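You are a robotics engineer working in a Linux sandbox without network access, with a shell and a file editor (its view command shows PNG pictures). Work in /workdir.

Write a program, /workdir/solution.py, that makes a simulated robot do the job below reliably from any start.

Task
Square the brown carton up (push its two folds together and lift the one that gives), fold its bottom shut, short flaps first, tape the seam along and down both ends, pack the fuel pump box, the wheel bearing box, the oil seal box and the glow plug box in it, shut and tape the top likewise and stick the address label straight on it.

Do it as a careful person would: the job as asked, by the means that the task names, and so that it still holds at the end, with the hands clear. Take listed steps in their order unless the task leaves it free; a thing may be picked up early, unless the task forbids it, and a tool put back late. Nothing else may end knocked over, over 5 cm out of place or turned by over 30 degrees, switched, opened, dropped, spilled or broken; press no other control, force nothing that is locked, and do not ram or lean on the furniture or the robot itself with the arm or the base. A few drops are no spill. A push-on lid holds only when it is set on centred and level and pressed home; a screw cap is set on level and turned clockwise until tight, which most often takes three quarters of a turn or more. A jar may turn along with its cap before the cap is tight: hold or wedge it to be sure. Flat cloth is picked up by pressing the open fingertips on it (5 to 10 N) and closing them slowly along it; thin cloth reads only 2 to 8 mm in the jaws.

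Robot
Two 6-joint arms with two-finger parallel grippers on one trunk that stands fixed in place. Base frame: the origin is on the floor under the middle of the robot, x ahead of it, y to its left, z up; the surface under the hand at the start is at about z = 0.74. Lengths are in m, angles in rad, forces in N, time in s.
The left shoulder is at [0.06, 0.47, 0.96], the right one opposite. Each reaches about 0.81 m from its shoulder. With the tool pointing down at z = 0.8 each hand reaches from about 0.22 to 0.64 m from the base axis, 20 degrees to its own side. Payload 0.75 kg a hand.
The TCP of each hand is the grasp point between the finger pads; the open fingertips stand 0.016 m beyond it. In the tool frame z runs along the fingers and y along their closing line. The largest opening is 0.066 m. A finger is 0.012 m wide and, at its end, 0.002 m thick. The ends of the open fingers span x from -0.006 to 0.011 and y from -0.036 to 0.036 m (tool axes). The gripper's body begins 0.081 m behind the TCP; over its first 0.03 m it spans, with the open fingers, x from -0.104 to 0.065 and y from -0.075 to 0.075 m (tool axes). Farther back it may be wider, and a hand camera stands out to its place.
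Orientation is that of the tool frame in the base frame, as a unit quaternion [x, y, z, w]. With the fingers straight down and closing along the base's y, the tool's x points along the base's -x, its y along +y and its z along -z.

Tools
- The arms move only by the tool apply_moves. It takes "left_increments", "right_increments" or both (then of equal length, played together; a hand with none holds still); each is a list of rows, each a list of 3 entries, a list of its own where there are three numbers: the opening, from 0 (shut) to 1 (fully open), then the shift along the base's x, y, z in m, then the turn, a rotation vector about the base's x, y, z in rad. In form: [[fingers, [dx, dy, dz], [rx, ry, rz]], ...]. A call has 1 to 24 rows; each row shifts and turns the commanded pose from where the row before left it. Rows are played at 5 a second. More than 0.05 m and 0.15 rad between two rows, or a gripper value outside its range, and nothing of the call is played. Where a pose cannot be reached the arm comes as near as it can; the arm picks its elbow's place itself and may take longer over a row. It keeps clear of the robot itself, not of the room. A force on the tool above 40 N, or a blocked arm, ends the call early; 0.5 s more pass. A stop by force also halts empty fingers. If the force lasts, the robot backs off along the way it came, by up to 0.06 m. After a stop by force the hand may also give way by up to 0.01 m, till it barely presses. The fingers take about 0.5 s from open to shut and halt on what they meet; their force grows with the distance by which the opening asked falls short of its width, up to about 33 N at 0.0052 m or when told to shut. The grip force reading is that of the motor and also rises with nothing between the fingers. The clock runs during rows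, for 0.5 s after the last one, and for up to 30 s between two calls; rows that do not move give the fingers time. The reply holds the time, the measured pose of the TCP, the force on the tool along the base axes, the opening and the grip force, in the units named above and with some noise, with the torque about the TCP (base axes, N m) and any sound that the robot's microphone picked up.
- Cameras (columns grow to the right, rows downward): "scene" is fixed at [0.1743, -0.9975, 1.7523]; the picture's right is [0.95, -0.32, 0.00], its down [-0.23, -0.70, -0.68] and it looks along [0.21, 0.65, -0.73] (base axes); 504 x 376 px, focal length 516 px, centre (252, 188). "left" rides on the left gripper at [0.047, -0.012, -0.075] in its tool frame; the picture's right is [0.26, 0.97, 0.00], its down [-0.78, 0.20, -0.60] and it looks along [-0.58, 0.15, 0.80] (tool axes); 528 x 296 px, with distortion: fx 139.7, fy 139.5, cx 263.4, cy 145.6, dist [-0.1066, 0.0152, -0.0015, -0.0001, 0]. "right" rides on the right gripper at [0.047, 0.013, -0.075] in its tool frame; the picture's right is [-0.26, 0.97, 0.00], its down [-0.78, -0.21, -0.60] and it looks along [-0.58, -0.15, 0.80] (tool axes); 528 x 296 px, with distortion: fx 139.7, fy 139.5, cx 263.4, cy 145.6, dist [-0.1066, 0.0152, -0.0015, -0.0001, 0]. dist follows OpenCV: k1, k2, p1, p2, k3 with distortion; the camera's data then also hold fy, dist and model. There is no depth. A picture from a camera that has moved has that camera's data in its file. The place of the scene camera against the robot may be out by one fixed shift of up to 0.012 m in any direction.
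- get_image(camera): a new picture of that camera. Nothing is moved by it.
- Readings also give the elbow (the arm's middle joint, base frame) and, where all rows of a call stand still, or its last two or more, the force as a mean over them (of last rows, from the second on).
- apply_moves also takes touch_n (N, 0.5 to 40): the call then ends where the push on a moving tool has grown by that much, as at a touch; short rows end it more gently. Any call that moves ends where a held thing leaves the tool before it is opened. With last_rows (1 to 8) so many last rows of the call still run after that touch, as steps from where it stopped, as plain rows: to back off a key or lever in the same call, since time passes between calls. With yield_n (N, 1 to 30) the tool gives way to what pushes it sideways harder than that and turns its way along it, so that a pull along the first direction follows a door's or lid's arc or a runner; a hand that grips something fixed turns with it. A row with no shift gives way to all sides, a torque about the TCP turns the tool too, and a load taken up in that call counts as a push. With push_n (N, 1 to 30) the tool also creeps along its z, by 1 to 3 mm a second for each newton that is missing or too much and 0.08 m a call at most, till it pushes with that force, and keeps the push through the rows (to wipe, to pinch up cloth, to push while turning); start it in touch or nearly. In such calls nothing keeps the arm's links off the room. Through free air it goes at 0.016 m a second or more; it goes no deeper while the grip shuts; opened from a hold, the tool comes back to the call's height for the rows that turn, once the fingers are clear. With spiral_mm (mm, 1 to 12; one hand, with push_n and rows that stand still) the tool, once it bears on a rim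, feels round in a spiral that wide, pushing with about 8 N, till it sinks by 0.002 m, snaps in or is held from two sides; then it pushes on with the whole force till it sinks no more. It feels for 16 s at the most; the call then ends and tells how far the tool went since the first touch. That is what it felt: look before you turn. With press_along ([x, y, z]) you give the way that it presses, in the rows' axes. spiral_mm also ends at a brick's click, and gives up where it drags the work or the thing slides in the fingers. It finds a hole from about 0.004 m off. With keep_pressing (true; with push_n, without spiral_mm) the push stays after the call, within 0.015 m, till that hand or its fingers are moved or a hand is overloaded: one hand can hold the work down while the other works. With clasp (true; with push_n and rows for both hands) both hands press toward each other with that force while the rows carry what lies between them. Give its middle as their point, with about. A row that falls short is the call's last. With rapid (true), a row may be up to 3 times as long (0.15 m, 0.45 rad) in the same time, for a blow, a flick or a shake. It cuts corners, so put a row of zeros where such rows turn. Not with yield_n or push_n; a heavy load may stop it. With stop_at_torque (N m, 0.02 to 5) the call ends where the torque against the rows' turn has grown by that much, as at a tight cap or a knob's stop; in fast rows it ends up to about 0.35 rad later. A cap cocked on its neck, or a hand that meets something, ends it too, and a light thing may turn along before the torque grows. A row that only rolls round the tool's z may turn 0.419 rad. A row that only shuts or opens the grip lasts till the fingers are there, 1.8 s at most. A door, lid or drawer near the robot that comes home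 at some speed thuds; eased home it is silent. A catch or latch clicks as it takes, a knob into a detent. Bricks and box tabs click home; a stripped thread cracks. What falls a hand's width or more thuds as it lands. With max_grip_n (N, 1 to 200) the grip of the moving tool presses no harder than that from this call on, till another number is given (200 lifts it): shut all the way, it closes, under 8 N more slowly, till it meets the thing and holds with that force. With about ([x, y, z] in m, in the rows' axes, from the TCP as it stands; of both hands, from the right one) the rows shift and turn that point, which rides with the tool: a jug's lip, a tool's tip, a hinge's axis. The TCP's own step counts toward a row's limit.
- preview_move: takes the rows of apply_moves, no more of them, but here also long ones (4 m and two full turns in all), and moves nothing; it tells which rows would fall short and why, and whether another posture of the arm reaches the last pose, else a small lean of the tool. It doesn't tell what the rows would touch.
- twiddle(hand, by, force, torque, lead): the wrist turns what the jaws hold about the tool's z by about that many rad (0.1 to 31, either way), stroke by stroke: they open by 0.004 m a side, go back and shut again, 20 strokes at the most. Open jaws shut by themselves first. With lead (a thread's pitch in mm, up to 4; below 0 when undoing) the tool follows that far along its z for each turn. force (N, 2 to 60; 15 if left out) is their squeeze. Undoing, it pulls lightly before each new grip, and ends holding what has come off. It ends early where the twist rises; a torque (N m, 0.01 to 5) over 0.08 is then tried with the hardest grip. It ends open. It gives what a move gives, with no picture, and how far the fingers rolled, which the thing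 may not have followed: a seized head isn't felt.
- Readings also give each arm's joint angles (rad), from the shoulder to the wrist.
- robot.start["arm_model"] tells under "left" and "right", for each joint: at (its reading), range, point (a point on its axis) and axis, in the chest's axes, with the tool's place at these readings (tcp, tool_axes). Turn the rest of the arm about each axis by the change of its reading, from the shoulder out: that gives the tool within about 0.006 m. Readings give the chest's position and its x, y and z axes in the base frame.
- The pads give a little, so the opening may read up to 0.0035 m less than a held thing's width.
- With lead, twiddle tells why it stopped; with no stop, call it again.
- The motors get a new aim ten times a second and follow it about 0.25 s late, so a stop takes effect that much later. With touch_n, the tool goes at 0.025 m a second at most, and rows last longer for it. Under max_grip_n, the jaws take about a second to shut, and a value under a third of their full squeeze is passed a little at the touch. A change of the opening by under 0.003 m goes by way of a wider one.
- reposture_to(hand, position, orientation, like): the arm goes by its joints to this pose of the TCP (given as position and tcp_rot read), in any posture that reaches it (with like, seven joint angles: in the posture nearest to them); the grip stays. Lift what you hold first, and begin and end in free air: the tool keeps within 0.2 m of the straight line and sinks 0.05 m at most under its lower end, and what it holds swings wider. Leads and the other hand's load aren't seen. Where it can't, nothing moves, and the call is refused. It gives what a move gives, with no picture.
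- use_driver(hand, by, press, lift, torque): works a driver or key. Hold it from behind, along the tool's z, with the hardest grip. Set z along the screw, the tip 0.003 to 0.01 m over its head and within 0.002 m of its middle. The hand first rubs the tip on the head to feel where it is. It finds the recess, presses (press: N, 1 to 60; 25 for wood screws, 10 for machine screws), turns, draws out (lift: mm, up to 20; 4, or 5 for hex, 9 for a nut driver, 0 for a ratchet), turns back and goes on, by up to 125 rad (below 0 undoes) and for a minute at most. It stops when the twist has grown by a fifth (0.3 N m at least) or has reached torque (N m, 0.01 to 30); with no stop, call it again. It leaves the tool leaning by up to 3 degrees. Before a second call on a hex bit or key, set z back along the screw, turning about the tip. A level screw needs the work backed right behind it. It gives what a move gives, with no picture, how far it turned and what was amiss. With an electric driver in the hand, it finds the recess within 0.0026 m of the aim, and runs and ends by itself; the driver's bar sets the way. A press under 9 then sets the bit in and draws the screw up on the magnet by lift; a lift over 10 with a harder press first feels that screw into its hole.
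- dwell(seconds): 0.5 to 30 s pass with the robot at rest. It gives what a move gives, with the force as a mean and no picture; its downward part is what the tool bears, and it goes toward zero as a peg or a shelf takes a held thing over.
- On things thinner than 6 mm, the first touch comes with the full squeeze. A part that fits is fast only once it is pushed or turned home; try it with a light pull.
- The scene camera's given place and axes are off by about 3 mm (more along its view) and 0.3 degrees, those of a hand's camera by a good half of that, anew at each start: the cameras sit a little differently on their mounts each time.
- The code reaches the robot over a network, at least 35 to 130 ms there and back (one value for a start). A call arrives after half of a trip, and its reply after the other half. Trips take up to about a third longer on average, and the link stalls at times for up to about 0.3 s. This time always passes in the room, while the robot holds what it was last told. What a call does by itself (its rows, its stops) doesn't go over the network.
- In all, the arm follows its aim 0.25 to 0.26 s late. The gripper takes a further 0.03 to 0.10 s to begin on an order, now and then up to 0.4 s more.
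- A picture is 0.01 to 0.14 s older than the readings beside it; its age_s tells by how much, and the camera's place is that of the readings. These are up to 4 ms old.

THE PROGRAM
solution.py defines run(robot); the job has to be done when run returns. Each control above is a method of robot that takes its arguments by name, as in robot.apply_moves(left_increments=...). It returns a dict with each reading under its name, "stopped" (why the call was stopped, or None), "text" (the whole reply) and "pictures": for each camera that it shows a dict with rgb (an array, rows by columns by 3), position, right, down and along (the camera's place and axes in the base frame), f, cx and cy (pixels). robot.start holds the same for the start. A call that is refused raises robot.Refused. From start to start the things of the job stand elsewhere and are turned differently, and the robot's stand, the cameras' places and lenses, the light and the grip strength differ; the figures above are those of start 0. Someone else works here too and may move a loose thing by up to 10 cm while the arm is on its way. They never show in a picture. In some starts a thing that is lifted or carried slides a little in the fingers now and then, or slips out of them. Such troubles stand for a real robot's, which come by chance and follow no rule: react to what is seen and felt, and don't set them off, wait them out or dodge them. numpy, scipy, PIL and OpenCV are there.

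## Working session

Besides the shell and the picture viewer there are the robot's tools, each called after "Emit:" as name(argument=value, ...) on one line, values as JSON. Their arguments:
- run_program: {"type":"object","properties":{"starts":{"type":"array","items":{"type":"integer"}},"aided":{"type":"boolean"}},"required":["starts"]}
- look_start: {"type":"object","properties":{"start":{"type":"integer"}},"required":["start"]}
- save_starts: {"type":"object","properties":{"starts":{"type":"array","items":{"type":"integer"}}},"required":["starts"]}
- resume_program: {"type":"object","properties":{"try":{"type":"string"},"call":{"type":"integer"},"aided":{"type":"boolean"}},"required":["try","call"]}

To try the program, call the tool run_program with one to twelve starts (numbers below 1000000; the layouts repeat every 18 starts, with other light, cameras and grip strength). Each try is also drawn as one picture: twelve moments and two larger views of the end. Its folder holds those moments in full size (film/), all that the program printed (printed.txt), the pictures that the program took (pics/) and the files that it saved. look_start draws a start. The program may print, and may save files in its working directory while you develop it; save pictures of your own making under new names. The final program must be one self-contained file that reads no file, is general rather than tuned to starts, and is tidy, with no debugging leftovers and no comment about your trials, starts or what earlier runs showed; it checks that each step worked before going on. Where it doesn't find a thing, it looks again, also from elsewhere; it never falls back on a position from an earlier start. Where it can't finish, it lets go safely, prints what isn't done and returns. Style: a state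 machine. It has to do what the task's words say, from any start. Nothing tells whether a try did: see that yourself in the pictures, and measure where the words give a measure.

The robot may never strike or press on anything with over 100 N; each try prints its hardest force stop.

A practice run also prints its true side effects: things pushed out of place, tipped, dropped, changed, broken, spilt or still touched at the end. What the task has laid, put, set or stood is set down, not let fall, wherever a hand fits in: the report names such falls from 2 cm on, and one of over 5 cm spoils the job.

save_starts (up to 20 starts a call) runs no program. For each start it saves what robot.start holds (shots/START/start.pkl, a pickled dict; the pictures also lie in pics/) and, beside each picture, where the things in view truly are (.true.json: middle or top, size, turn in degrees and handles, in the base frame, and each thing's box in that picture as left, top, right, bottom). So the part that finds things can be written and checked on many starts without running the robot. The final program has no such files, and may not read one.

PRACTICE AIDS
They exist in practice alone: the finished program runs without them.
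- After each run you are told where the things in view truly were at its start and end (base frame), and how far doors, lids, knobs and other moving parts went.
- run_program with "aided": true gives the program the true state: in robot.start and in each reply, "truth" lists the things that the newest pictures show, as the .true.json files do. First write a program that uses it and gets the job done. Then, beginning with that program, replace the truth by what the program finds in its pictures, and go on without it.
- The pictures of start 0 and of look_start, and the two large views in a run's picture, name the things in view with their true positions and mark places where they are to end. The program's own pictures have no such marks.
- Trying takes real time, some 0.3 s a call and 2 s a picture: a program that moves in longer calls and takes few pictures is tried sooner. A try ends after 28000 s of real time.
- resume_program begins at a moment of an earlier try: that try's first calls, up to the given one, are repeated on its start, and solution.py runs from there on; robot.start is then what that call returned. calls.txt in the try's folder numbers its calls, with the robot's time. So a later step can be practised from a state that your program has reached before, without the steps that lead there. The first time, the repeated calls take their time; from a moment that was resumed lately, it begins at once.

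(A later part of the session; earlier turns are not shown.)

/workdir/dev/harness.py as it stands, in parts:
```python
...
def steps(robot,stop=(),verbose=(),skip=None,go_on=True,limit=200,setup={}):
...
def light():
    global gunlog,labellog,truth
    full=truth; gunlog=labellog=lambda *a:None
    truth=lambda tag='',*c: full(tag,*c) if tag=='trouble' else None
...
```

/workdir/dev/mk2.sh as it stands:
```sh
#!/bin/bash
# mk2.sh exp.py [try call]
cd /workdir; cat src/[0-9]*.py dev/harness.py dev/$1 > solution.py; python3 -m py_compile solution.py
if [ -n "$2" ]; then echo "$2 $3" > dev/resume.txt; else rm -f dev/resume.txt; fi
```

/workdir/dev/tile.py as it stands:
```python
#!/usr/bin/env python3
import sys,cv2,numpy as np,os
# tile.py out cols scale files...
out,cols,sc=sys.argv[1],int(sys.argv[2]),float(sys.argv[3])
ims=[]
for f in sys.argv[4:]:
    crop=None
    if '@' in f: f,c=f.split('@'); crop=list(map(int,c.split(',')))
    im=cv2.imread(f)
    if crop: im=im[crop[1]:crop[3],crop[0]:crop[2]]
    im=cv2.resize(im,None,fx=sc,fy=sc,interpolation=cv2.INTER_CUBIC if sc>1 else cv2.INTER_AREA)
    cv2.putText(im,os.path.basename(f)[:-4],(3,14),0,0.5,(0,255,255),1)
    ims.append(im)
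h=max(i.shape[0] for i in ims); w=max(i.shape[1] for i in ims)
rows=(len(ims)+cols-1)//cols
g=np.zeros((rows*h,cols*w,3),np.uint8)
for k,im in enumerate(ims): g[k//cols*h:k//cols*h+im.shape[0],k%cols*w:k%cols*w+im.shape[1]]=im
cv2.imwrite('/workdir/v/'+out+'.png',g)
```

```bash
cd /workdir && cat dev/harness.py | head -150; cat dev/x12.py; cat dev/dry4.py | head -60; sed -n 1,135p src/60_job.py | grep -v '#DEV$'; sed -n 232,256p runs/116_start137/calls.txt | tr '\n' ';'
```

```text
# ======== DEV HARNESS ========
import pickle, os, builtins, time, traceback, json, sys
_LOG=open('log.txt','w')
def log(*a): builtins.print(*a,file=_LOG,flush=True)
def fm(v,d=0): return '('+','.join(f'{x:.{d}f}' for x in v)+')'
def mm(v): return fm(np.asarray(v)*1000)
class Spy:
    def __init__(s,robot,n=0):
        s.r=robot; s.n=n; s.start=robot.start; s.Refused=robot.Refused; s.last=robot.start; s.truth={}; s.rig=None; s.calls=[]; s.verbose=False; s.deep=0; s.tc=None; s.seen={}
        s.note(robot.start)
    def note(s,r):
        s.fresh={t['name']:t for t in r.get('truth',[]) or []}; s.truth.update(s.fresh)
    def __getattr__(s,name):
        if name not in('apply_moves','get_image','reposture_to','dwell','preview_move'): raise AttributeError(name)
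        f=getattr(s.r,name)
        def call(**k):
            try: r=f(**k)
            except s.Refused as e: log('   REFUSED',name,str(e)[:200]); raise
            s.n+=1
            if name=='get_image':
                s.note(r); c=k['camera']
                pickle.dump((c,r['pictures'][c],r.get('truth'),{a:v for a,v in s.last.items() if a not in('pictures','truth')}),open(f'p{s.n:04d}.pkl','wb'))
            else:
                s.last=r
                for l in r['text'].split('\n'):
                    if not re.match(r"(time_s|left_|right_|chest |(left|right) joints allow|heard: (rip, )*rip$)",l): log(f'      NOTE #{s.n}',l[:220])
                if s.rig:
                    for a in s.rig.arms:
                        if name=='reposture_to' and k['hand']==a.side or a.side+'_increments' in k:
                            s.calls.append((s.n,name,a.side,a.command,a.trend.copy(),a.trim.copy(),a.aim_q-a.offsets.x,dict(a.loads),np.delete(r[a.side+'_joint angles'],2),r[a.side+'_contact_force'],r[a.side+'_torque'],r['time_s']))
            return r
        return call
def show(tag,*arms):
    for a in arms:
        sh,sw=difference(a.aim,a.frame); log(f'{tag} #{SPY.n} {a.side[0]} {mm(place(a.frame))} e{mm(sh)} r{fm(deg(sw))} F{fm(a.force)} w{a.width*1000:.1f} lee{leeway(a.q):.2f}')
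class _P(pickle.Pickler):
    def persistent_id(s,o):
        if isinstance(o,Spy): return 'SPY'
        if isinstance(o,type) and globals().get(o.__name__) is o: return o.__name__
class _U(pickle.Unpickler):
    def persistent_load(s,n): return globals()[n]
WALLS=('front','right','back','left')
def terr(t):
    n={'tape gun':'red tape gun'}.get(t.name,t.name); d=SPY.truth.get(n)
    if isinstance(t,FlatCarton):
        if 'brown carton back wall' not in SPY.truth or 'brown carton left wall' not in SPY.truth: return '?'
        a,b=[np.array(SPY.truth[f'brown carton {n} wall']['centre']) for n in('left','back')]; u=unit((b-a)*FLAT); x=vec(*(a+u*0.11)[:2],azimuth(u))
    elif d is None: return '?'
    else: x=vec(*d['centre'][:2],d['yaw'])
    return '(%.0f,%.0f,%.0f)'%(*(t.x-x)[:2]*1000,wrap((t.x-x)[2],t.symmetry))
def true_carton(things,guess=None):
    """true carton in its own numbering: UPPER = bottom flaps"""
    from scipy.optimize import least_squares
    c=Carton(np.eye(4),SPY.__dict__.get('th',2.0)); c.hanging=False; c.x[7:]=SPY.__dict__.get('fl',0); parts=[]
    for n,t in things.items():
        w=n.split()
        if n=='brown carton' and 'centre' in t: parts.append((0,None,t))
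        elif n.startswith('brown carton') and 'now' in t:
            k=WALLS.index(w[2])
            if w[3]=='wall': parts.append((k,None,t)); c.x[6]=180-t['now'] if k==2 else t['now']
            else: e=int(w[3]=='top'); parts.append((k,e,t)); c.flaps[e,k]=t['now']
    SPY.th,SPY.fl=c.x[6],c.x[7:].copy()
    if len(parts)<3: return None
    def res(x):
        c.put(pose(x[:3],spin(x[3:]))); m=c.walls()[0]
        return np.concatenate([(m[k] if e is None else c.flap_point(k,FLAP/2,end=e))-t['centre'] for k,e,t in parts])
    best=min((least_squares(res,np.r_[parts[0][2]['centre'],r]) for r in (vec(1.2,-1.2,-1.2),vec(0,0,2.5),vec(1.5,2.6,0))),key=lambda r:r.cost); res(best.x); c.n=len(parts)
    return c
def cstr(c):
    f=c.frame(); return f"o{mm(place(f))} az{azimuth(f[:3,0]):.0f} w{fm(f[:3,2],2)} th{c.x[6]:.0f} U{fm(c.flaps[0])} L{fm(c.flaps[1])}"
def truth(tag='',*cams):
    d={}
    for c in cams or ('scene',): SPY.get_image(camera=c); d.update(SPY.fresh)
    c=true_carton(d); log(f'   TRUTH {tag} #{SPY.n}',c and cstr(c)); return c
def mark(job,state):
    with open(f'job_{SPY.n}.pkl','wb') as f: _P(f).dump((job,state,SPY.truth))
    log(f"=== {state} at call {SPY.n} t={SPY.last['time_s']:.0f} cpu={time.process_time()-T0:.0f}")
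    pickle.dump(SPY.calls,open('calls.pkl','wb'))
def begin(robot):
    global SPY,T0
    T0=time.process_time(); SPY=Spy(robot)
    if os.path.exists('/workdir/dev/resume.txt'):
        t,n=open('/workdir/dev/resume.txt').read().split(); SPY.n=int(n)
        job,state,SPY.truth=_U(open(f'/workdir/runs/{t}/job_{n}.pkl','rb')).load()
    else:
        pickle.dump(robot.start,open('start.pkl','wb')); job,state=Job(SPY),'survey'
    SPY.rig=job.rig; job.rig.read(robot.start)
    for k,v in Job(SPY).__dict__.items(): job.__dict__.setdefault(k,v)
    'rest' in job.gun.__dict__ or job.gun.lay(0); 'held_gun' not in job.__dict__ or 'rest' in job.held_gun.__dict__ or job.held_gun.lay(0)
    job.__dict__.setdefault('left_end',0.2); [a.__dict__.setdefault('short',False) for a in job.rig.arms]; job.rig.__dict__.setdefault('gains',{c:np.ones(3) for c in job.rig.mounts})
    if job.station is None and job.carton and not job.carton.hanging: job.station=job.workplace()
    return job,state
def report(job):
    log('  ',' '.join(f"{t.name[:4]} {getattr(t,'quality',0):.2f}{terr(t)}" for t in job.things)); log('  ',*[fm(deg(a.offsets.x),1) for a in job.rig.arms])

def cerr(job):
    """tracker against truth"""
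    c=job.carton; t=true_carton(SPY.seen)
    if t is None: return 'no truth'
    if getattr(job,'upright',False):
        t.put(t.frame()@pose(axes=spin(X*np.pi))); t.x[6]=180-t.x[6]; t.x[7:]=t.flaps[::-1][:,[2,1,0,3]].ravel().copy()
    if t.frame()[:3,0]@c.frame()[:3,0]<0: t.put(t.frame()@pose(axes=spin(Z*np.pi))); t.x[7:]=t.flaps[:,[2,3,0,1]].ravel().copy()
    sh,sw=difference(t.frame(),c.frame()); SPY.tc=t
    return f"{cstr(t)} | q{getattr(c,'quality',0):.2f} e{mm(sh)} r{fm(deg(sw))} th{c.x[6]-t.x[6]:+.0f} U{fm(c.flaps[0]-t.flaps[0])}"
def instrument():
    look,follow,again=Job.look,Job.follow,Job.find_again
    def look2(s,*cams):
        out=[]
        for c in cams: out+=look(s,c); SPY.seen.update(SPY.fresh)
        SPY.shots=out; return out
    def follow2(s,*a,**k):
        c=s.carton; prior=(c.frame(),c.x[6:].copy()); r=follow(s,*a,**k); SPY.seen and log(f'  follow #{SPY.n}',cerr(s))
        t=getattr(SPY,'tc',None); SPY.seen={}
        with open(f'f{SPY.n:04d}.pkl','wb') as f: _P(f).dump((prior,a,k,t and (t.frame(),t.x[6:].copy()),[(x.rgb,) for x in []],[(a.offsets.x,) for a in s.rig.arms],{n:m.x for n,m in s.rig.mounts.items()}))
        return r
    def again2(s,t,*a,**k):
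        d=again(s,t,*a,**k); SPY.seen={}; log(f'  again #{SPY.n} {t.name} moved {d*1000:.0f} q{t.quality:.2f} at{mm(t.x[:2])}{t.x[2]:.0f} err{terr(t)}'); return d
    Job.look,Job.follow,Job.find_again=look2,follow2,again2
    def wrapm(name):
        f=getattr(Arm,name)
        def g(s,*a,**k):
            top=not getattr(SPY,'deep',0); SPY.deep=getattr(SPY,'deep',0)+1
            try: r=f(s,*a,**k)
            finally: SPY.deep-=1
            if top and SPY.verbose: show(f'    {name}:{sys._getframe(1).f_lineno-Job.__init__.__code__.co_firstlineno}',s)
            return r
        setattr(Arm,name,g)
    for n in ('move','shift','fingers','settle','feel','touch','press','travel','let_up','release'): wrapm(n)
def steps(robot,stop=(),verbose=(),skip=None,go_on=True,limit=200,setup={}):
    job,state=begin(robot); job.__dict__.update(setup); instrument(); state=skip or state
    try:
        n=0
        while state!='done' and state not in stop and (n:=n+1)<limit:
            SPY.verbose=state in verbose; nx=job.advance(state)
            if nx=='recover' and not go_on: mark(job,nx); break
            if state=='survey': SPY.seen={}; report(job); log('   edge',job.edge)
            state=nx; mark(job,state)
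    except Trouble as e:
        log('TROUBLE',state,e); show('',*job.rig.arms); truth('trouble','scene','left','right')
    if job.rig.sounds: log('sounds',set(job.rig.sounds))
    return job

def gunerr(job):
    t=SPY.seen.get('red tape gun'); g=job.held_gun; f=g.frame()
    if not t: return 'gun not seen'
    c=np.array(t['centre']); h=np.array(t['handles'][0]); ec=c-apply(f,(0,0,0.029)); eh=h-apply(f,Gun.HANDLE-X*0.007)
    r=apply(f,Gun.ROLLER)+ec+(ec-eh)*1.5; tc=true_carton(SPY.seen) if len(SPY.seen)>3 else None
    cf=(tc or job.carton).frame() if not getattr(job,'upright',False) else job.carton.frame(); l=apply(inv(cf),r)-Z*0.0523
    return f"x{mm(g.x[:3])}{fm(g.x[3:])} truth-est centre{mm(axes(job.carton.frame()).T@ec)} handle{mm(axes(job.carton.frame()).T@eh)} tilt{t.get('tilt')} roller in carton{mm(l)} "+(f'o{mm(place(tc.frame()))}' if tc else '')
def gunlog(job,tag):
def run(robot):
    light(); good=Job.follow_gun
    def bad(s): s.held_gun.x=vec(0,0,0,0,29,0); Job.follow_gun=good
    Job.follow_gun=bad
    steps(robot,stop=('turn_over',),limit=16)
exec(open('/workdir/dev/dry3.py').read().rsplit("if __name__",1)[0])
# ---------------------------------------------------------------- the job

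def tip_at(point, tool):
    """The frame that has the middle of the fingertips at a point."""
    return pose(point - tool[:, 2] * FINGERTIP, tool)


def lower_tip_at(point, tool, opening):
    """The frame that has the lower one of the open fingertips at a point."""
    return tip_at(point + tool[:, 1] * np.sign(tool[2, 1]) * opening * OPENING / 2, tool)


def raised(frame, height):
    return shifted(frame, Z * height)


def carton_axes(turn, rise):
    """The carton's axes with its length along an azimuth and its UPPER flaps raised out of the level."""
    return yawed(turn) @ spin(X * rad(90 - rise))


def into_flap(carton, slant):
    """Tool axes for a pinch on an UPPER long flap, from the carton's axes."""
    along, across, up = carton.T
    return facing(pointing(-up * np.cos(rad(slant)) - along * np.sin(rad(slant)), across), -along)


SURVEY = {"right": [((0.38, -0.50, 0.98), (0, 0, 0)), ((0.44, -0.42, 0.93), (-40, 15, 0))],
          "left": [((0.38, 0.16, 0.98), (0, 0, 0)), ((0.30, 0.22, 0.92), (-20, 30, 0)),
                   ((0.38, 0.02, 0.94), (-60, 40, 0)), ((0.36, 0.0, 1.0), (-70, 45, -90)),
                   ((0.40, 0.08, 0.92), (-90, 0, 0))],
          "right again": [((0.40, -0.22, 1.02), (0, 0, 0)), ((0.38, -0.04, 0.93), (30, 10, 0)),
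                          ((0.34, -0.14, 0.94), (60, 45, 0)), ((0.42, -0.28, 0.98), (150, 15, 0)),
                          ((0.30, -0.32, 0.94), (20, 35, 0))]}
LOOKOUTS = {"left": np.array([(0.38, 0.22, 0.97), (0.36, 0.03, 1.0), (0.52, 0.2, 1.0)]),
            "right": np.array([(0.44, -0.66, 0.98), (0.36, -0.48, 0.98), (0.52, -0.4, 1.02), (0.4, -0.2, 1.04)])}
HANDOVER = vec(0.36, 0.0)              # where both hands reach the bench
HOOK = vec(0.012, -0.1258, 0)          # where, on the flat carton, a finger first meets its rim
SHOWN = pose((0.31, -0.2, 1.07), into_flap(carton_axes(-135, 50), 25))
PINCH = pose(axes=into_flap(np.eye(3), 25).T) @ pose((0.006, 0, 0.003))        # the rim of the flap that is held
COURSE = 150                           # the azimuth of the carton's length while it is worked on
ROLLER = 0.012                         # the radius of the tape gun's roller
BRIM = BENCH + 2 * HINGES[NEAR]        # nothing in the carton may stand higher
PACKING = 10                           # the hand's tilt toward the end of the carton that it fills
SPRUNG = vec(50, 80, 50, 80)           # the flaps' angles when they were shut but are let go untaped
CREASING = 3                           # seconds for which a flap is held bent
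VISITS = {"survey": 2, "pack": 40, "take_gun": 16, "recover": 24}        # how often a state may come up; else 10
RESUME = {"stand_up": "fold_short", "lay_label": "take_label", "press_label": "check_label"}
SEALING = ("fold_long", "shut", "take_gun", "tape", "put_gun_back", "check_tape")
RESCUES = ("recover", "fetch_carton", "fetch_gun", "slide_gun", "tip_gun", "turn_gun")
UNSEEN = [(pose((0.5, 0, 0.77)), vec(0.7, 1.6, 0.1)), (pose((0.72, -0.2, 0.87)), vec(0.3, 0.8, 0.28))]


class Job:
    """The state machine. Each state is a method that does a step, checks it and names the next."""

    def __init__(self, robot):
        self.rig = Rig(robot, self.obstacles)
        self.left, self.right = self.rig.arms
        self.flat, self.gun, self.leaflet = FlatCarton("brown carton"), Gun(), Leaflet("leaflet")
        self.feeder, self.boxes = Feeder("address label"), [Box(name) for name in BOXES]
        self.things = [self.flat, self.gun, self.leaflet, self.feeder, *self.boxes]
        self.carton, self.upright, self.in_hand, self.packed, self.seams = None, False, set(), [], 0
        self.visits, self.failed, self.borrowed, self.station = Counter(), None, None, None

    def standing(self, *ignored):
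        """Everything that stands about and is not in a hand."""
        things = [thing for thing in self.things if thing.found] + [self.carton] * bool(self.carton)
        return [thing for thing in things if thing not in self.in_hand and thing not in ignored]

    def obstacles(self, *ignored):
        return [block for thing in self.standing(*ignored) for block in thing.blocks()] or UNSEEN

    def park(self, arm):
        """Takes an arm aside, to where it least hides the middle of the bench from the scene camera."""
        def hiding(frame):
            q, merit = arm.posture_for([frame])
            balls = body(arm.side, q, OPENING) if merit > 1 else np.array([[*self.eye, 1.0]])
            lines = np.linspace(self.eye, np.column_stack([patch(0.3, 0.5, (0.42, -0.1)), np.full(16, 0.82)]), 40)
            return (norm(lines[:, :, None] - balls[:, :3], axis=3) < balls[:, 3] + 0.02).any((0, 2)).sum()

        side = -SIDES[arm.side]
        places = [(0.36, 0.27, 1.03), (0.33, 0.45, 1.03), (0.3, 0.62, 1.03), (0.45, 0.35, 1.08)]
        frames = [pose((x, y * side, z), leaning(azimuth(vec(x, y * side, 0) - SHOULDERS[arm.side]), 10))
                  for x, y, z in places]
        if min(norm(place(frame) - place(arm.aim)) for frame in frames) > 0.01:
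            arm.travel(min(frames, key=hiding))

    def look(self, *cameras):
        return [self.rig.shot(camera) for camera in cameras]

    def room(self, *ignored):
        """A function that gives for points how far they are from the things on the bench."""
        return distance_to(self.obstacles(*ignored))

    def find_again(self, thing, *cameras):
        """Looks where a thing is now, from elsewhere too if need be; tells how far it is from where it was."""
        before, shots = thing.x.copy(), self.look(*cameras)
        if not locate(thing, shots, self.standing(thing), before, 0.13):
            self.search(thing)
            return np.inf
        thing.x[2] = before[2] + wrap(thing.x[2] - before[2], thing.symmetry)
        return norm(thing.x[:2] - before[:2])

    def still_there(self, thing, *cameras):
        """Looks at a thing till two looks agree; tells whether it has stayed near where it was."""
        before = thing.x.copy()
        for _ in range(6):
            change = self.find_again(thing, *cameras)
            if change < 0.002 or change == np.inf:
                break
        return change < 0.002 and norm(thing.x[:2] - before[:2]) < 0.012 and abs(thing.x[2] - before[2]) < 12

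    def roam(self):
        """Pictures from all over the bench, by the hands that are free and at last by the scene camera."""
        self.visits["roam"] += 1
        for arm in (arm for arm in self.rig.arms if not arm.loads and not len(arm.cargo)):
            arm.grip = 1.0
            for where in LOOKOUTS[arm.side] + heading(137 * self.visits["roam"]) * 0.03:
                with suppress(Trouble):
                    arm.travel(pose(where, leaning(azimuth(where - SHOULDERS[arm.side]), 10)))
                    yield self.rig.shot(arm.side)
            self.park(arm)
        yield self.rig.shot("scene")

    def search(self, thing):
        for _ in range(2):
            if locate(thing, list(self.roam()), self.standing(thing)):
                thing.found = True
                return
        raise Trouble(f"the {thing.name} is not in sight")

    def drag(self, arm, thing, grip, goal):
        """Slides a thing over the bench with the fingertips pressed on its top."""
        arm.travel(raised(thing.frame() @ grip, 0.1), thing.frame() @ grip, goal @ grip)
232 347.7 s get_image;233 347.8 s get_image;234 350.1 s apply_moves;235 350.9 s apply_moves;236 351.8 s apply_moves;237 352.7 s apply_moves;238 353.5 s apply_moves;239 354.7 s apply_moves;240 357.3 s apply_moves;241 357.4 s get_image;242 357.5 s get_image;243 357.7 s get_image;244 364.2 s apply_moves;245 365.1 s apply_moves;246 366.3 s apply_moves;247 367.5 s apply_moves;248 368.7 s apply_moves;249 370.3 s apply_moves;250 371.2 s reposture_to;251 372.1 s apply_moves;252 373.1 s apply_moves;253 374.5 s apply_moves;254 375.9 s apply_moves;255 377.3 s apply_moves;256 378.1 s reposture_to;
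```

```bash
cd /workdir && P=runs/116_start137/pics; python3 dev/tile.py g137 3 1.0 $P/255_scene.png $P/271_scene.png $P/307_scene.png $(ls $P/29[0-9]_right.png $P/30[0-9]_right.png | head -3)
```

```text
(no output)
```

View /workdir/v/g137.png

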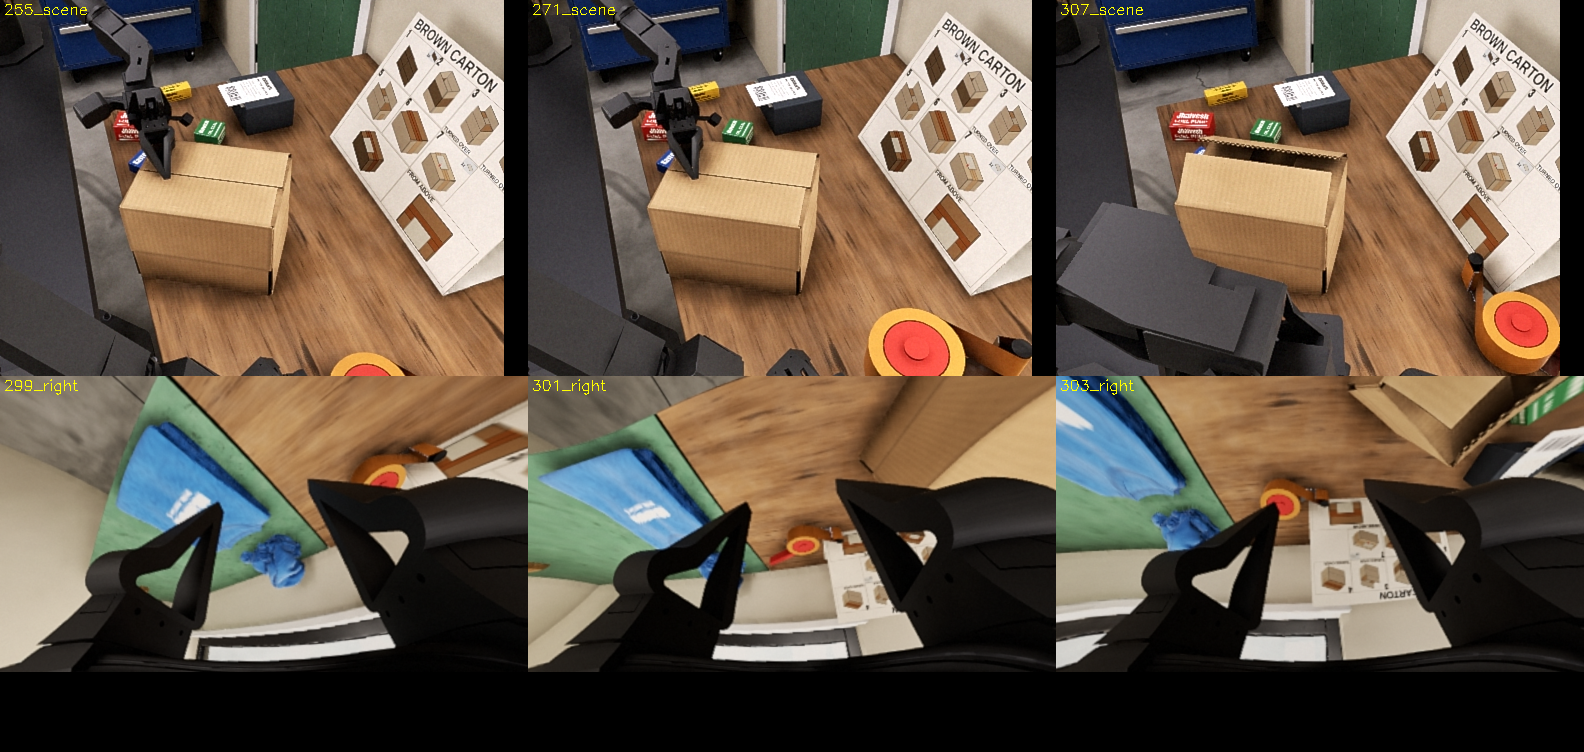

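```bash
cd /workdir && for f in x9 x10 x11 x13; do echo "## $f"; cat dev/$f.py; done; sed -n 150,200p dev/harness.py; sed -n 133,200p src/60_job.py | grep -v '#DEV$'; grep -n "self.drag" -B8 -A3 src/6[1-7]*.py | grep -v '#DEV$' | head -80
```

```text
## x9
def plant(job,x,y,yaw,side):
    """test rig: carries the gun far out and lets it go there, low over the bench"""
    arm,gun=job.right,job.gun
    while not job.lift_gun(): pass
    hold=job.held_gun.hold(); best=None
    for roll,pitch,dz in product((0,10,-10,20,-20,30,-30),(0,10,-10,20,-20),(0,)):
        g=Gun(); g.lay(side); g.x=vec(x,y,yaw); f=g.frame(); c=apply(f,Gun.ROLL)
        f=turned(f,axes(g.footing())@spin(X*rad(roll))@spin(Y*rad(pitch))@axes(g.footing()).T,c)
        g.frame=lambda f=f:f; low=min((g.spine()[:,2]-0.03).min(),9); f=raised(f,BENCH+0.012-low); t=f@inv(hold)
        q,m=arm.posture_for([raised(t,0.06),t])
        if m>0.9:
            b=body('right',posture_near('right',t,q),0.03)
            if (b[:,2]-b[:,3]).min()>BENCH+0.004 and (best is None or abs(roll)+abs(pitch)<best[0]): best=(abs(roll)+abs(pitch),t,roll,pitch)
    if not best: log('PLANT impossible',x,y,yaw,side); job.put_gun_back(); return False
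    arm.travel(raised(best[1],0.06),best[1]); arm.move(best[1],speed=0.05); arm.release(0.95); arm.move(arm.aim@pose(Z*-0.06),speed=0.05)
    log('PLANTED',x,y,yaw,side,best[2:]); gunpose('planted'); return True
def run(robot):
    light(); job,state=begin(robot); instrument(); job.park(job.left)
    for case in CASES:
        if not plant(job,*case): continue
        job.failed='tape'; state='recover'; job.visits.clear(); n=0
        while state not in('fold_long','check_tape','give_up') and (n:=n+1)<14:
            state=job.advance(state); mark(job,state)
        if state not in('fold_long','check_tape'): break
CASES=[(0.659,-0.552,75,0),(0.66,-0.46,76,0),(0.63,-0.53,45,-90),(0.64,-0.5,90,90)]
## x10
def run(robot): steps(robot,stop=('turn_over',),verbose=('tape',),limit=13)
## x11
def run(robot):
    global SPY
    SPY=Spy(robot); print(robot.start['text'][-900:] if 0 else [l for l in robot.start['text'].split('\n') if re.match('heard|right_(pos|con|tor|grip|tcp)|left_(pos|con)',l)])
    d={}
    for c in ('scene','left','right'): SPY.get_image(camera=c); d.update(SPY.fresh)
    c=true_carton(d); print(c and cstr(c)); t=d.get('red tape gun'); print(t)
    if c and t:
        f=inv(c.frame()); print('centre',mm(apply(f,t['centre'])),'handle',mm(apply(f,t['handles'][0])))
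## x13
def run(robot):
    global COURSE
    light(); job,state=begin(robot); instrument(); ct=job.carton; f0=ct.frame(); station=job.station
    for a in job.rig.arms: job.park(a)
    SH={'fold_short':((-0.07,0.06,0),-15),'take_label':((0.05,-0.07,0),18),'spread':((-0.03,-0.09,0),20),'turn_over':((-0.065,0.07,0),12)}[state]
    job.workplace=lambda: station+vec(*SH[0]); COURSE=150+SH[1]
    try: job.carry(0 if job.upright else 0.025,False)
    except Trouble as e: log('setup trouble',e)
    del job.workplace; COURSE=150; job.station=station; job.move_carton(ct.frame(),f0); truth('trouble')
    job.failed=state; state='recover'; n=0
    while state!='done' and (n:=n+1)<9:
        state=job.advance(state); mark(job,state)
        if state in('take_gun','pack'): break
    log([(b.name,mm(b.x[:2])) for b in job.packed]); truth('trouble')
def gunlog(job,tag):
    job.look('left','scene'); log('   GUN',tag,f'#{SPY.n}',gunerr(job).split('roller in')[-1],'T%.2f'%(job.right.torque@job.carton.frame()[:3,1]),'w%.1f'%(job.right.width*1000),job.rig.sounds.count('rip'),set(job.rig.sounds)); SPY.seen={}
_fg=Job.follow_gun
def _fg2(s,*a,**k):
    r=_fg(s,*a,**k); log(f'  follow_gun #{SPY.n}',gunerr(s)); SPY.seen={}
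    for i,x in enumerate(SPY.shots): sketch(x,[s.held_gun],f'gun{SPY.n}_{i}.png',s.standing())
    return r
Job.follow_gun=_fg2
def sketch(shot,things,name,others=(),sc=2):
    ev=Evidence(things,[shot],[],5,others); im=cv2.resize(shot.rgb[...,::-1],None,fx=sc,fy=sc,interpolation=cv2.INTER_CUBIC)
    for u,s in zip(ev.pixels,ev.support() if len(ev.edge) else []): cv2.circle(im,tuple(np.round((u+0.5)*sc-0.5).astype(int)),1,(0,255,0) if s>0.5 else (255,0,255),-1)
    cv2.imwrite(name,im)
def labellog(job,tag):
    SPY.seen={}; job.look('right','scene'); t=SPY.seen.get('address label'); a=job.left
    log('   LABEL',tag,f'#{SPY.n}',t and f"in tool{mm(apply(inv(a.frame),t['centre']))} in carton{mm(apply(inv(job.carton.frame()),t['centre']))} yaw{t['yaw']} tilt{t.get('tilt')} size{mm(t['size'])}",'w%.1f'%(a.width*1000),'F'+fm(a.force)); SPY.seen={}
def inject(plan):
    """plan: list of (state, side, rows): opens that hand after so many rows with cargo in free air in that state"""
    plan=list(plan); adv=Job.advance; call=Rig.call; st={'state':None,'rows':0}
    def advance(s,state):
        st['state'],st['rows'],st['job']=state,0,s; return adv(s,state)
    def call2(s,arms,control,**k):
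        if plan and plan[0][0]==st['state']:
            _,side,n=plan[0]; a=getattr(s,side); key=side+'_increments'
            if key in k and len(a.cargo) and 'press' not in a.loads:
                if st['rows']+len(k[key])>=n:
                    m=max(n-st['rows'],1); plan.pop(0)
                    k={x:v[:m]+[[0.8 if x==key else v[0][0],[0,0,0],[0,0,0]]]*4+[[v[0][0],[0,0,0],[0,0,0]]]*4 for x,v in k.items()}
                    r=control(**k); s.read(r)
                    for b in arms: b.rest()
                    log('   INJECTED',st['state'],n,mm(place(a.frame)),fm(a.frame[:3,2],2)); d={}
                    for c in ('scene','left','right'): SPY.get_image(camera=c); d.update(SPY.fresh)
                    for t in d.values():
                        if 'gun' in t['name'] or 'label' in t['name'] or t['name'].endswith(' box'): log('      ',t['name'],t['centre'],t['yaw'],'tilt',t.get('tilt'))
                    raise Trouble('injected slip')
                st['rows']+=len(k[key])
        return call(s,arms,control,**k)
    Job.advance,Rig.call=advance,call2
def gunpose(tag):
    d={}
    for c in ('scene','right'): SPY.get_image(camera=c); d.update(SPY.fresh)
    t=d.get('red tape gun'); show('   GUN '+tag,SPY.rig.right)
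    if t: v=np.array(t['centre'])-t['handles'][0]; log('      ',t['centre'],t['yaw'],'tilt',t.get('tilt'),'handle',t['handles'][0],'lean %.0f'%deg(np.arccos(-unit(v)[2])))
def light():
    global gunlog,labellog,truth
    full=truth; gunlog=labellog=lambda *a:None
    truth=lambda tag='',*c: full(tag,*c) if tag=='trouble' else None
def chaos(robot,boxes=2,guns=1,rates=(110,160)):
    """drops what is carried at random rows"""
    rng=np.random.default_rng(int(abs(robot.start['left_position'][0])*1e6+np.asarray(robot.start['pictures']['scene']['rgb']).sum()))
    left={'box':[rng.integers(5,rates[0]*2) for _ in range(boxes)],'gun':[rng.integers(5,rates[1]*2) for _ in range(guns)]}
    adv=Job.advance; call=Rig.call; st={'state':None}
    def drag(self, arm, thing, grip, goal):
        """Slides a thing over the bench with the fingertips pressed on its top."""
        arm.travel(raised(thing.frame() @ grip, 0.1), thing.frame() @ grip, goal @ grip)
        if not self.still_there(thing, arm.side, "scene"):
            return
        arm.move(raised(thing.frame() @ grip, 0.01))
        arm.settle()
        arm.touch(-Z, 0.025, f"the {thing.name}")
        arm.press(-Z * 4 + unit(place(goal) - place(thing.frame()) + Z * 1e-9) * FLAT * 3)
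        arm.move(raised(goal @ grip, place(arm.aim)[2] - place(goal @ grip)[2]), speed=0.05)
        arm.let_up(Z * 0.12)
        thing.put(goal)
        self.find_again(thing, arm.side, "scene")

    def follow(self, shots, shift=0.008, turn=2.5, corner=0.0, flaps=0.0):
        """Lays the carton's model on new pictures; the numbers tell how far it may be out."""
        carton, trials = self.carton, []
        free = (vec(1, 0.3, 0.8), vec(0.4, 1, 0.4)) if carton.hanging else (FLAT, Z)
        spread = np.r_[free[0] * shift, free[1] * turn, corner, np.broadcast_to(flaps, 4), np.zeros(4)]
        plays, others = [shot.play for shot in shots if shot.side], self.standing(carton)
        carton.put(carton.frame())
        before = carton.x.copy()
        for doubt, reaches in ((1, (14, 8)), (3, (30, 14, 8))):
            carton.x = before.copy()
            carton.believe(spread * doubt)
            fit([carton], shots, [carton], reaches, others)
            quality = fit([carton], shots, [carton, *plays], (), others).quality()
            trials.append((quality - 0.015 * doubt, quality, carton.x.copy()))
            if quality > 0.385:
                break
        _, carton.quality, carton.x = max(trials, key=first)
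        if carton.quality < 0.3:
            raise Trouble("the carton is not where it should be")

    def survey(self):
        rig, start = self.rig, self.rig.robot.start["pictures"]
        self.eye = np.array(start["scene"]["position"])
        shots = [rig.shot("scene", start["scene"])]
        for name, views in SURVEY.items():
            arm = getattr(self, name.split()[0])
            arm.reposture(arm.aim_q)
            for where, how in views:
                arm.travel(pose(where, leaning(*how)))
                shots.append(rig.shot(arm.side))
            if name != "right":
                self.park(arm)
        shots.append(rig.shot("scene"))
        calibrate(rig, self.things, shots)
        self.edge = bench_edge([shots[0], shots[-1]])
        for arm in rig.arms:
            arm.aim_q = arm.q
        for thing in self.things:
            if not thing.found:
                self.search(thing)
        self.left_end = max(thing.x[1] for thing in self.things)
        return "lay_out"

src/61_square.py-15-            crowded = max(0.006 - room(apply(frame, rim)).min(), 0) if any(change) else 0
src/61_square.py-16-            return norm(change[:2]) + 0.002 * abs(change[2]) + 0.05 * any(change) + 8 * cramped + 80 * crowded
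src/61_square.py-17-
src/61_square.py-18-        for _ in range(4):
src/61_square.py-19-            change = min(product(np.arange(-12, 25) * 0.005, np.arange(-4, 5) * 0.01, np.arange(-4, 5) * 3), key=cost)
src/61_square.py-20-            if not any(change):
src/61_square.py-21-                break
src/61_square.py-22-            arm.grip = 1.0
src/61_square.py:23:            self.drag(arm, flat, tip_at(Z * 0.0125, leaning(90, 0)), after(change))
src/61_square.py-24-        return "take_flap"
src/61_square.py-25-
src/61_square.py-26-    def take_flap(self):
--
src/65_pack.py-81-            free = min(room(rim + way * share).min() for share in np.linspace(0.1, 1, 10)) > 0.008
src/65_pack.py-82-            picks = self.picks(box, goal, box.lifting_grips(), ease) if free and goal[0, 3] > self.edge + 0.055 else []
src/65_pack.py-83-            if picks and picks[0][0] > 0.5:
src/65_pack.py-84-                merit, arm, grip = max(((min(merit, rating(goal @ grip)), arm, grip)
src/65_pack.py-85-                                        for merit, rating, arm, grip in touches), key=first)
src/65_pack.py-86-                if merit > 0.15:
src/65_pack.py-88-                    arm.fingers(0.0)
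src/65_pack.py:89:                    self.drag(arm, box, grip, goal)
src/65_pack.py-90-                    return True
src/65_pack.py-91-        return False
src/65_pack.py-92-
```

```bash
cd /workdir && cat dev/dry3.py | head -70; sed -n 1,60p dev/dry2.py; sed -n 60,174p src/50_motion.py | grep -v '#DEV$'
```

```text
"""from saved dry states: dry3.py state layouts"""
exec(open('/workdir/dev/dry2.py').read().split("if __name__")[0])
import copy
class P(pickle.Pickler):
    def persistent_id(s,o):
        if isinstance(o,Fake): return 'R'
def save(job,k,state):
    with open(f'/tmp/dry_{k}_{state}.pkl','wb') as f: P(f).dump(job)
def load(k,state):
    st=pickle.load(open(f'/workdir/shots/{k}/start.pkl','rb')); r=Fake(st); r.dwell=lambda **k:st
    class U(pickle.Unpickler):
        def persistent_load(s,n): return r
    job=St.job=U(open(f'/tmp/dry_{k}_{state}.pkl','rb')).load()
    St.lee={'left':9,'right':9}; St.gap=St.stand=9; St.th=(9,''); St.rep=St.rows=0; St.state=state; St.hops=''; St.t0=time.process_time()
    return job
if __name__=='__main__':
    state=sys.argv[1]
    for k in map(int,sys.argv[2:]):
        def stop(s): save(s,k,state); return 'end'
        setattr(Job,state,stop); dry(k,False)
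"""kinematic dry run: python dry2.py layouts... ; perfect tracking, no vision"""
import glob,json,pickle,sys,time,os,traceback
exec(''.join(open(f).read() for f in sorted(glob.glob('/workdir/src/[0-9]*.py'))))
_o=open('/workdir/dev/offl.py').read().split('\n'); exec('\n'.join(_o[2:]))
WORLD=pickle.load(open('/workdir/dev/world.pkl','rb')) if os.path.exists('/workdir/dev/world.pkl') else {}
class St: pass
def note(rig,arms):
    for a in arms:
        a.read_q=a.aim_q.copy(); a.width=max(a.grip*OPENING,getattr(a,'fakew',0.0024))
        St.lee[a.side]=min(St.lee[a.side],leeway(a.aim_q))
    b=[a.balls(a.aim_q) for a in rig.arms]
    e=[x[:42] for x in b] if St.state in('square_up','turn_over','stand_up') else b
    St.gap=min(St.gap,(norm(e[0][:,None,:3]-e[1][:,:3],axis=2)-e[0][:,None,3]-e[1][:,3]).min())
    if St.state in('square_up','stand_up'): b=e
    d=distance_to([STAND]); St.stand=min(St.stand,min((d(x[:,:3])-x[:,3]).min() for x in b))
    j=St.job; ts=[t for t in j.standing() if t is not j.carton and t is not j.flat and t not in j.packed and t is not getattr(j,'target',None)]
    for t in ts:
        d=distance_to(t.blocks()); g=min((d(x[:,:3])-x[:,3]).min() for x in b)
        if g<St.th[0]: St.th=(g,t.name[:4])
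def play(s,joints):
    for qs in zip(*joints.values()):
        for a,q in zip(joints,qs): a.aim_q=np.array(q)
        note(s,joints); St.rows+=1
Rig.play=play; Rig.send=lambda s,c:None
def rep(s,q): s.aim_q=q; s.read_q=q.copy(); St.rep+=1
Arm.reposture=rep; Arm.settle=lambda *a,**k:None
def feel(s,d,limit,*a,**k): s.shift(d*limit*0.45); return True
Arm.feel=feel
Job.follow=lambda *a,**k:None; Job.find_again=lambda *a,**k:0.0; Job.look=lambda *a:[]
if os.path.exists('/workdir/dev/drypatch.py'): exec(open('/workdir/dev/drypatch.py').read())
def dry(k,verbose):
    st=pickle.load(open(f'/workdir/shots/{k}/start.pkl','rb')); job=St.job=Job(Fake(st)); th=truth_of(k); job.rig.robot.dwell=lambda **k:st
    job.eye=np.array(st['pictures']['scene']['position']); job.left_end=0.2; job.edge=bench_edge([job.rig.shot('scene',st['pictures']['scene'])])
    for t in job.things:
        x=true_x(t,th); x=WORLD.get(k,{}).get(t.name) if x is None else x
        t.found=True; t.x=np.array(x if x is not None else (0.5,-0.55,8) if t is job.gun else (0.79,-0.2,-90),float)
    for a in job.rig.arms: a.aim_q=a.read_q=a.posture_for([pose((0.36,-0.27*SIDES[a.side],1.03),leaning(0,10))])[0]
    state='lay_out'; out=f'{k} edge {job.edge:.3f}: '; n=0
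    while hasattr(job,state) and n<60:
        St.lee={'left':9,'right':9}; St.gap=St.stand=9; St.th=(9,''); St.rep=St.rows=0; St.state=state; n+=1
        try: nx=getattr(job,state)()
        except Trouble as e: print(getattr(St,"hops","")); St.hops=""; out+=f'\n   !! {state}: {e} line {[f.lineno for f in traceback.extract_tb(e.__traceback__)][1]}'; break
        if verbose or min(St.lee.values())<0.08 or St.gap<0.012 or St.stand<0.0 or St.th[0]<0.008:
            out+=f"\n   {state}: lee {min(St.lee['left'],1):.2f} {min(St.lee['right'],1):.2f} arms {min(St.gap,1)*1000:.0f} stand {min(St.stand,1)*1000:.0f} {St.th[1]} {min(St.th[0],1)*1000:.0f} rep {St.rep} rows {St.rows}"
        if nx=='fold_short' and state=='stand_up': out+=f' at {mm(place(job.carton.frame())[:2])} flat {mm(job.flat.x[:2])}'
        state=nx
    print(out,flush=True)
if __name__=='__main__':
    v='-v' in sys.argv
    for k in [int(a) for a in sys.argv[1:] if a!='-v'] or range(18): dry(k,v)
        held = np.column_stack([apply(forward(self.side, q), self.cargo[:, :3]), self.cargo[:, 3]])
        return np.vstack([body(self.side, q, self.width if width is None else width), held])

    def order(self, q):
        """The command under which the soft joints come to rest at these angles."""
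        self.trend = np.clip(self.trend + (q - self.aim_q) / rad(0.25), -1, 1)
        self.aim_q = q
        tool, points, lines = chain(self.side, q)
        forces = [(-Z * weight, point, joints)
                  for weight, point, joints in zip(UNBORNE, (points[2], points[3], place(tool)), (2, 3, 6))]
        forces += [(force, apply(tool, point), 6) for force, point in self.loads.values()]
        torque = sum((lines * np.cross(point - points, force)).sum(1) * (np.arange(6) < joints)
                     for force, point, joints in forces)
        return forward(self.side, q - self.offsets.x - torque / STIFFNESS + self.friction * self.trend + self.trim)

    def move(self, *frames, speed=0.1):
        self.rig.move({self: frames}, speed)

    def shift(self, shift, speed=0.1):
        self.move(shifted(self.aim, shift), speed=speed)

    def fingers(self, opening):
        self.grip = opening
        self.rig.play({self: [self.aim_q] * 2})

    def squeeze(self, force):
        """Limits the grip's force from now on."""
        self.rig.call([self], self.rig.robot.apply_moves, max_grip_n=force,
                      **{self.side + "_increments": [[self.grip, [0, 0, 0], [0, 0, 0]]] * 3})

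    def settle(self, along=None, tolerance=0.0012):
        """Trims the command till the arm is where it is meant to be, or so along one free direction."""
        force = self.force
        for _ in range(4):
            shift, swing = difference(self.frame, self.aim)
            if along is not None:
                shift, swing = along * (shift @ along), np.zeros(3)
            if norm(shift) < tolerance and norm(swing) < 0.015 or norm(self.force - force) > 15 or self.short:
                return
            _, points, lines = chain(self.side, self.q)
            rates = np.vstack([np.cross(lines, place(self.frame) - points).T, lines.T * 0.1])
            error = np.linalg.solve(rates.T @ rates + 1e-4 * np.eye(6), rates.T @ np.r_[shift, swing * 0.1])
            error = np.clip(0.85 * error, -0.02, 0.02)
            self.trend = np.where(error * self.trend < -rad(0.12), -self.trend * 0.6, self.trend)
            friction = np.clip(self.friction + 0.4 * error * self.trend, 0.5 * FRICTION, 1.6 * FRICTION)
            self.trim += error - (friction - self.friction) * self.trend
            self.friction = friction
            self.rig.play({self: [self.aim_q]})

    def feel(self, direction, limit, force=4.0, step=0.003):
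        """Steps on till something pushes back; tells whether it did."""
        self.shift(direction * step)
        free, lag = min(-self.force @ direction, 3.0), self.lag(direction)
        for _ in range(int(limit / step)):
            if -self.force @ direction > free + force or self.lag(direction) > lag + 0.012:
                return True
            self.shift(direction * step)
        return False

    def touch(self, direction, limit, what, force=4.0):
        if not self.feel(direction, limit, force):
            raise Trouble(f"the {self.side} hand did not meet {what}")

    def straddle(self, frame, height, what):
        """Lowers the open fingers round something; if one lands on its top, tries a little to either side."""
        for aside in (0, 0.003, -0.003):
            self.move(raised(frame, height) @ pose(Y * aside))
            self.settle()
            self.move(frame @ pose(Y * aside), speed=0.05)
            if self.lag(-Z) < 0.008 or self.short:
                self.settle()
                return
        raise Trouble(f"the {self.side} hand does not get round {what}")

    def press(self, force, point=None, aim=None):
        """From now on the hand pushes with this force where it is aimed, with its fingertips or another point."""
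        self.rig.send({self: self.pressing(force, point, aim)})

    def pressing(self, force, point=None, aim=None):
        """The commands that build up a push."""
        before, tips = self.loads.get("press", (np.zeros(3), Z * FINGERTIP))
        goal = self.aim_q if aim is None else posture_near(self.side, aim, self.aim_q)
        frames = []
        for push, q in list(zip(np.linspace(before, -force, 4), np.linspace(self.aim_q, goal, 4)))[1:]:
            self.loads["press"] = (push, tips if point is None else point)
            frames.append(self.order(q))
        return frames

    def let_up(self, shift):
        """Ends a push and moves away."""
        if "press" in self.loads:
            self.press(np.zeros(3))
            del self.loads["press"]
        self.shift(shift)

    def check_down(self, what):
        """Checks that a push has brought the hand as low as it was aimed."""
        if self.lag(-Z) > 0.014:
            raise Trouble(f"{what} does not go down")

    def back_off(self):
        """Draws the hand back from wherever a step has left it. It keeps hold only of what it carries."""
        self.loads.pop("press", None)
        self.trim, self.short = np.zeros(6), False
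        self.rig.play({self: [self.q]})
        if not len(self.cargo) or self.width < 0.0006:
            self.release(min(self.width / OPENING + 0.25, 1.0))
        back = Z * 0.03 if len(self.cargo) else -self.aim[:3, 2] * 0.03 + Z * 0.01
        for shift in (back, back, Z * 0.04):
            with suppress(Trouble):
                self.shift(shift, speed=0.06)
        self.reposture(self.aim_q)
```

```bash
cd /workdir && cat > dev/x16.py <<'E'
def run(robot):
    light(); steps(robot,stop=('put_gun_back','slide_gun','turn_over'),limit=16)
E
dev/mk2.sh x16.py; ls runs/116_start143/pics/*scene.png | sed 's/.*\///; s/_scene.png//' | sort -n | tr '\n' ' '
```

```text
000 038 047 086 118 139 147 151 159 175 191 218 255 259 261 268 278 285 352 359 397 406 425 482 495 545 559 612 626 670 684 697 713 738 774 778 785 792 799 867 874 905 960 969 974 976 983 991 1010 1066 1075 1080 1087 1095 1115 1168 1200 1224 1258 1262 1264 1267 1277 1301 1333 1356 1389 1393 1395 1401 1411 1418 1485 1517 1543 1573 1577 1579 1582 1588 1595 1664 1672 1676 1683 1689 1726 1758 1783 1812 1816 1818 1821 1827 1833 1895 1903 1907 1916 1938 
```

Emit:
run_program(starts=[137], aided=true)

```text
start 137: the program ran to its end; ended at 528 s after 336 calls; force stops 0; side effects: sp gun is still touched; picture: runs/117_start137/film.png
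truly, at the start (base frame, m): brown carton middle [0.425, -0.127, 0.742], turned -90.0 degrees; fuel pump box middle [0.316, 0.161, 0.76], turned -22.0 degrees; brown carton inside top [0.38, -0.127, 0.818], turned -90.0 degrees; wheel bearing box middle [0.316, 0.049, 0.752], turned 42.0 degrees; oil seal box middle [0.459, 0.092, 0.756], turned 54.0 degrees; glow plug box middle [0.412, 0.264, 0.754], turned -177.0 degrees; address label middle [0.56, 0.133, 0.815], turned -90.0 degrees; brown carton front bottom flap middle [0.336, -0.127, 0.742], turned to 0.0 degrees (shut 90.0, open 0.0); brown carton back bottom flap middle [0.336, -0.277, 0.751], turned to 0.0 degrees (shut 90.0, open 0.0); label feeder middle [0.586, 0.133, 0.777], turned -90.0 degrees; brown carton back wall middle [0.425, -0.277, 0.751], turned to 178.0 degrees (shut 90.0, open 0.0); brown carton left bottom flap middle [0.34, -0.092, 0.748], turned to 0.0 degrees (shut 90.0, open 0.0); brown carton left wall middle [0.425, -0.092, 0.748], turned to 2.0 degrees (shut 90.0, open 0.0); brown carton right bottom flap middle [0.34, -0.312, 0.744], turned to -0.0 degrees (shut 90.0, open 0.0); brown carton right wall middle [0.425, -0.312, 0.744], turned to 2.0 degrees (shut 90.0, open 0.0); brown carton front top flap middle [0.514, -0.127, 0.742], turned to 0.0 degrees (shut 90.0, open 0.0)
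truly, at the end (base frame, m): brown carton middle [0.428, -0.132, 0.866], turned 151.0 degrees; fuel pump box middle [0.316, 0.161, 0.76], turned -22.0 degrees; brown carton inside top [0.39, -0.199, 0.911], turned 151.0 degrees; wheel bearing box middle [0.316, 0.049, 0.752], turned 42.0 degrees; oil seal box middle [0.459, 0.092, 0.756], turned 54.0 degrees; glow plug box middle [0.412, 0.264, 0.754], turned -177.0 degrees; address label middle [0.56, 0.133, 0.815], turned -90.0 degrees; red tape gun middle [0.471, -0.62, 0.891], turned -8.0 degrees; folded blue t-shirt middle [0.459, -0.897, 0.769], turned -89.0 degrees; folded blue t-shirt middle [0.476, -0.892, 0.749], turned -91.0 degrees; label feeder middle [0.586, 0.133, 0.777], turned -90.0 degrees; brown carton back wall middle [0.348, -0.264, 0.866], turned to 92.4 degrees (shut 90.0, open 0.0); brown carton left wall middle [0.485, -0.253, 0.866], turned to 87.6 degrees (shut 90.0, open 0.0); brown carton back top flap middle [0.348, -0.263, 0.778], turned to 0.8 degrees (shut 90.0, open 0.0); brown carton left top flap middle [0.486, -0.253, 0.782], turned to -0.7 degrees (shut 90.0, open 0.0); brown carton left bottom flap middle [0.453, -0.233, 0.914], turned to 88.7 degrees (shut 90.0, open 0.0)
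truly, parts that move: brown carton front bottom flap turns from 90 (shut) to 0 (open) degrees: 0 at the start, -4.9 to 90.4 on the way, 53 at the end; brown carton back bottom flap turns from 90 (shut) to 0 (open) degrees: 0 at the start, -20 to 90.3 on the way, 52.9 at the end; brown carton back wall turns from 90 (shut) to 0 (open) degrees: 178 at the start, 45 to 178 on the way, 92.4 at the end; brown carton left bottom flap turns from 90 (shut) to 0 (open) degrees: 0 at the start, 0 to 118.2 on the way, 88.7 at the end; brown carton left wall turns from 90 (shut) to 0 (open) degrees: 2 at the start, 2 to 135 on the way, 87.6 at the end; brown carton right bottom flap turns from 90 (shut) to 0 (open) degrees: -0 at the start, -0 to 111.9 on the way, 88.7 at the end; brown carton right wall turns from 90 (shut) to 0 (open) degrees: 2 at the start, 2 to 135 on the way, 87.6 at the end; brown carton front top flap turns from 90 (shut) to 0 (open) degrees: 0 at the start, -1.5 to 1.5 on the way, 0.4 at the end
tape: a move was cut short (stopped in row 8 (right hand): the held thing left the tool; the commanded pose is now the measured one)
fetch_gun: a move was cut short (stopped in row 8 (right hand): the held thing left the tool; the commanded pose is now the measured one)
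```

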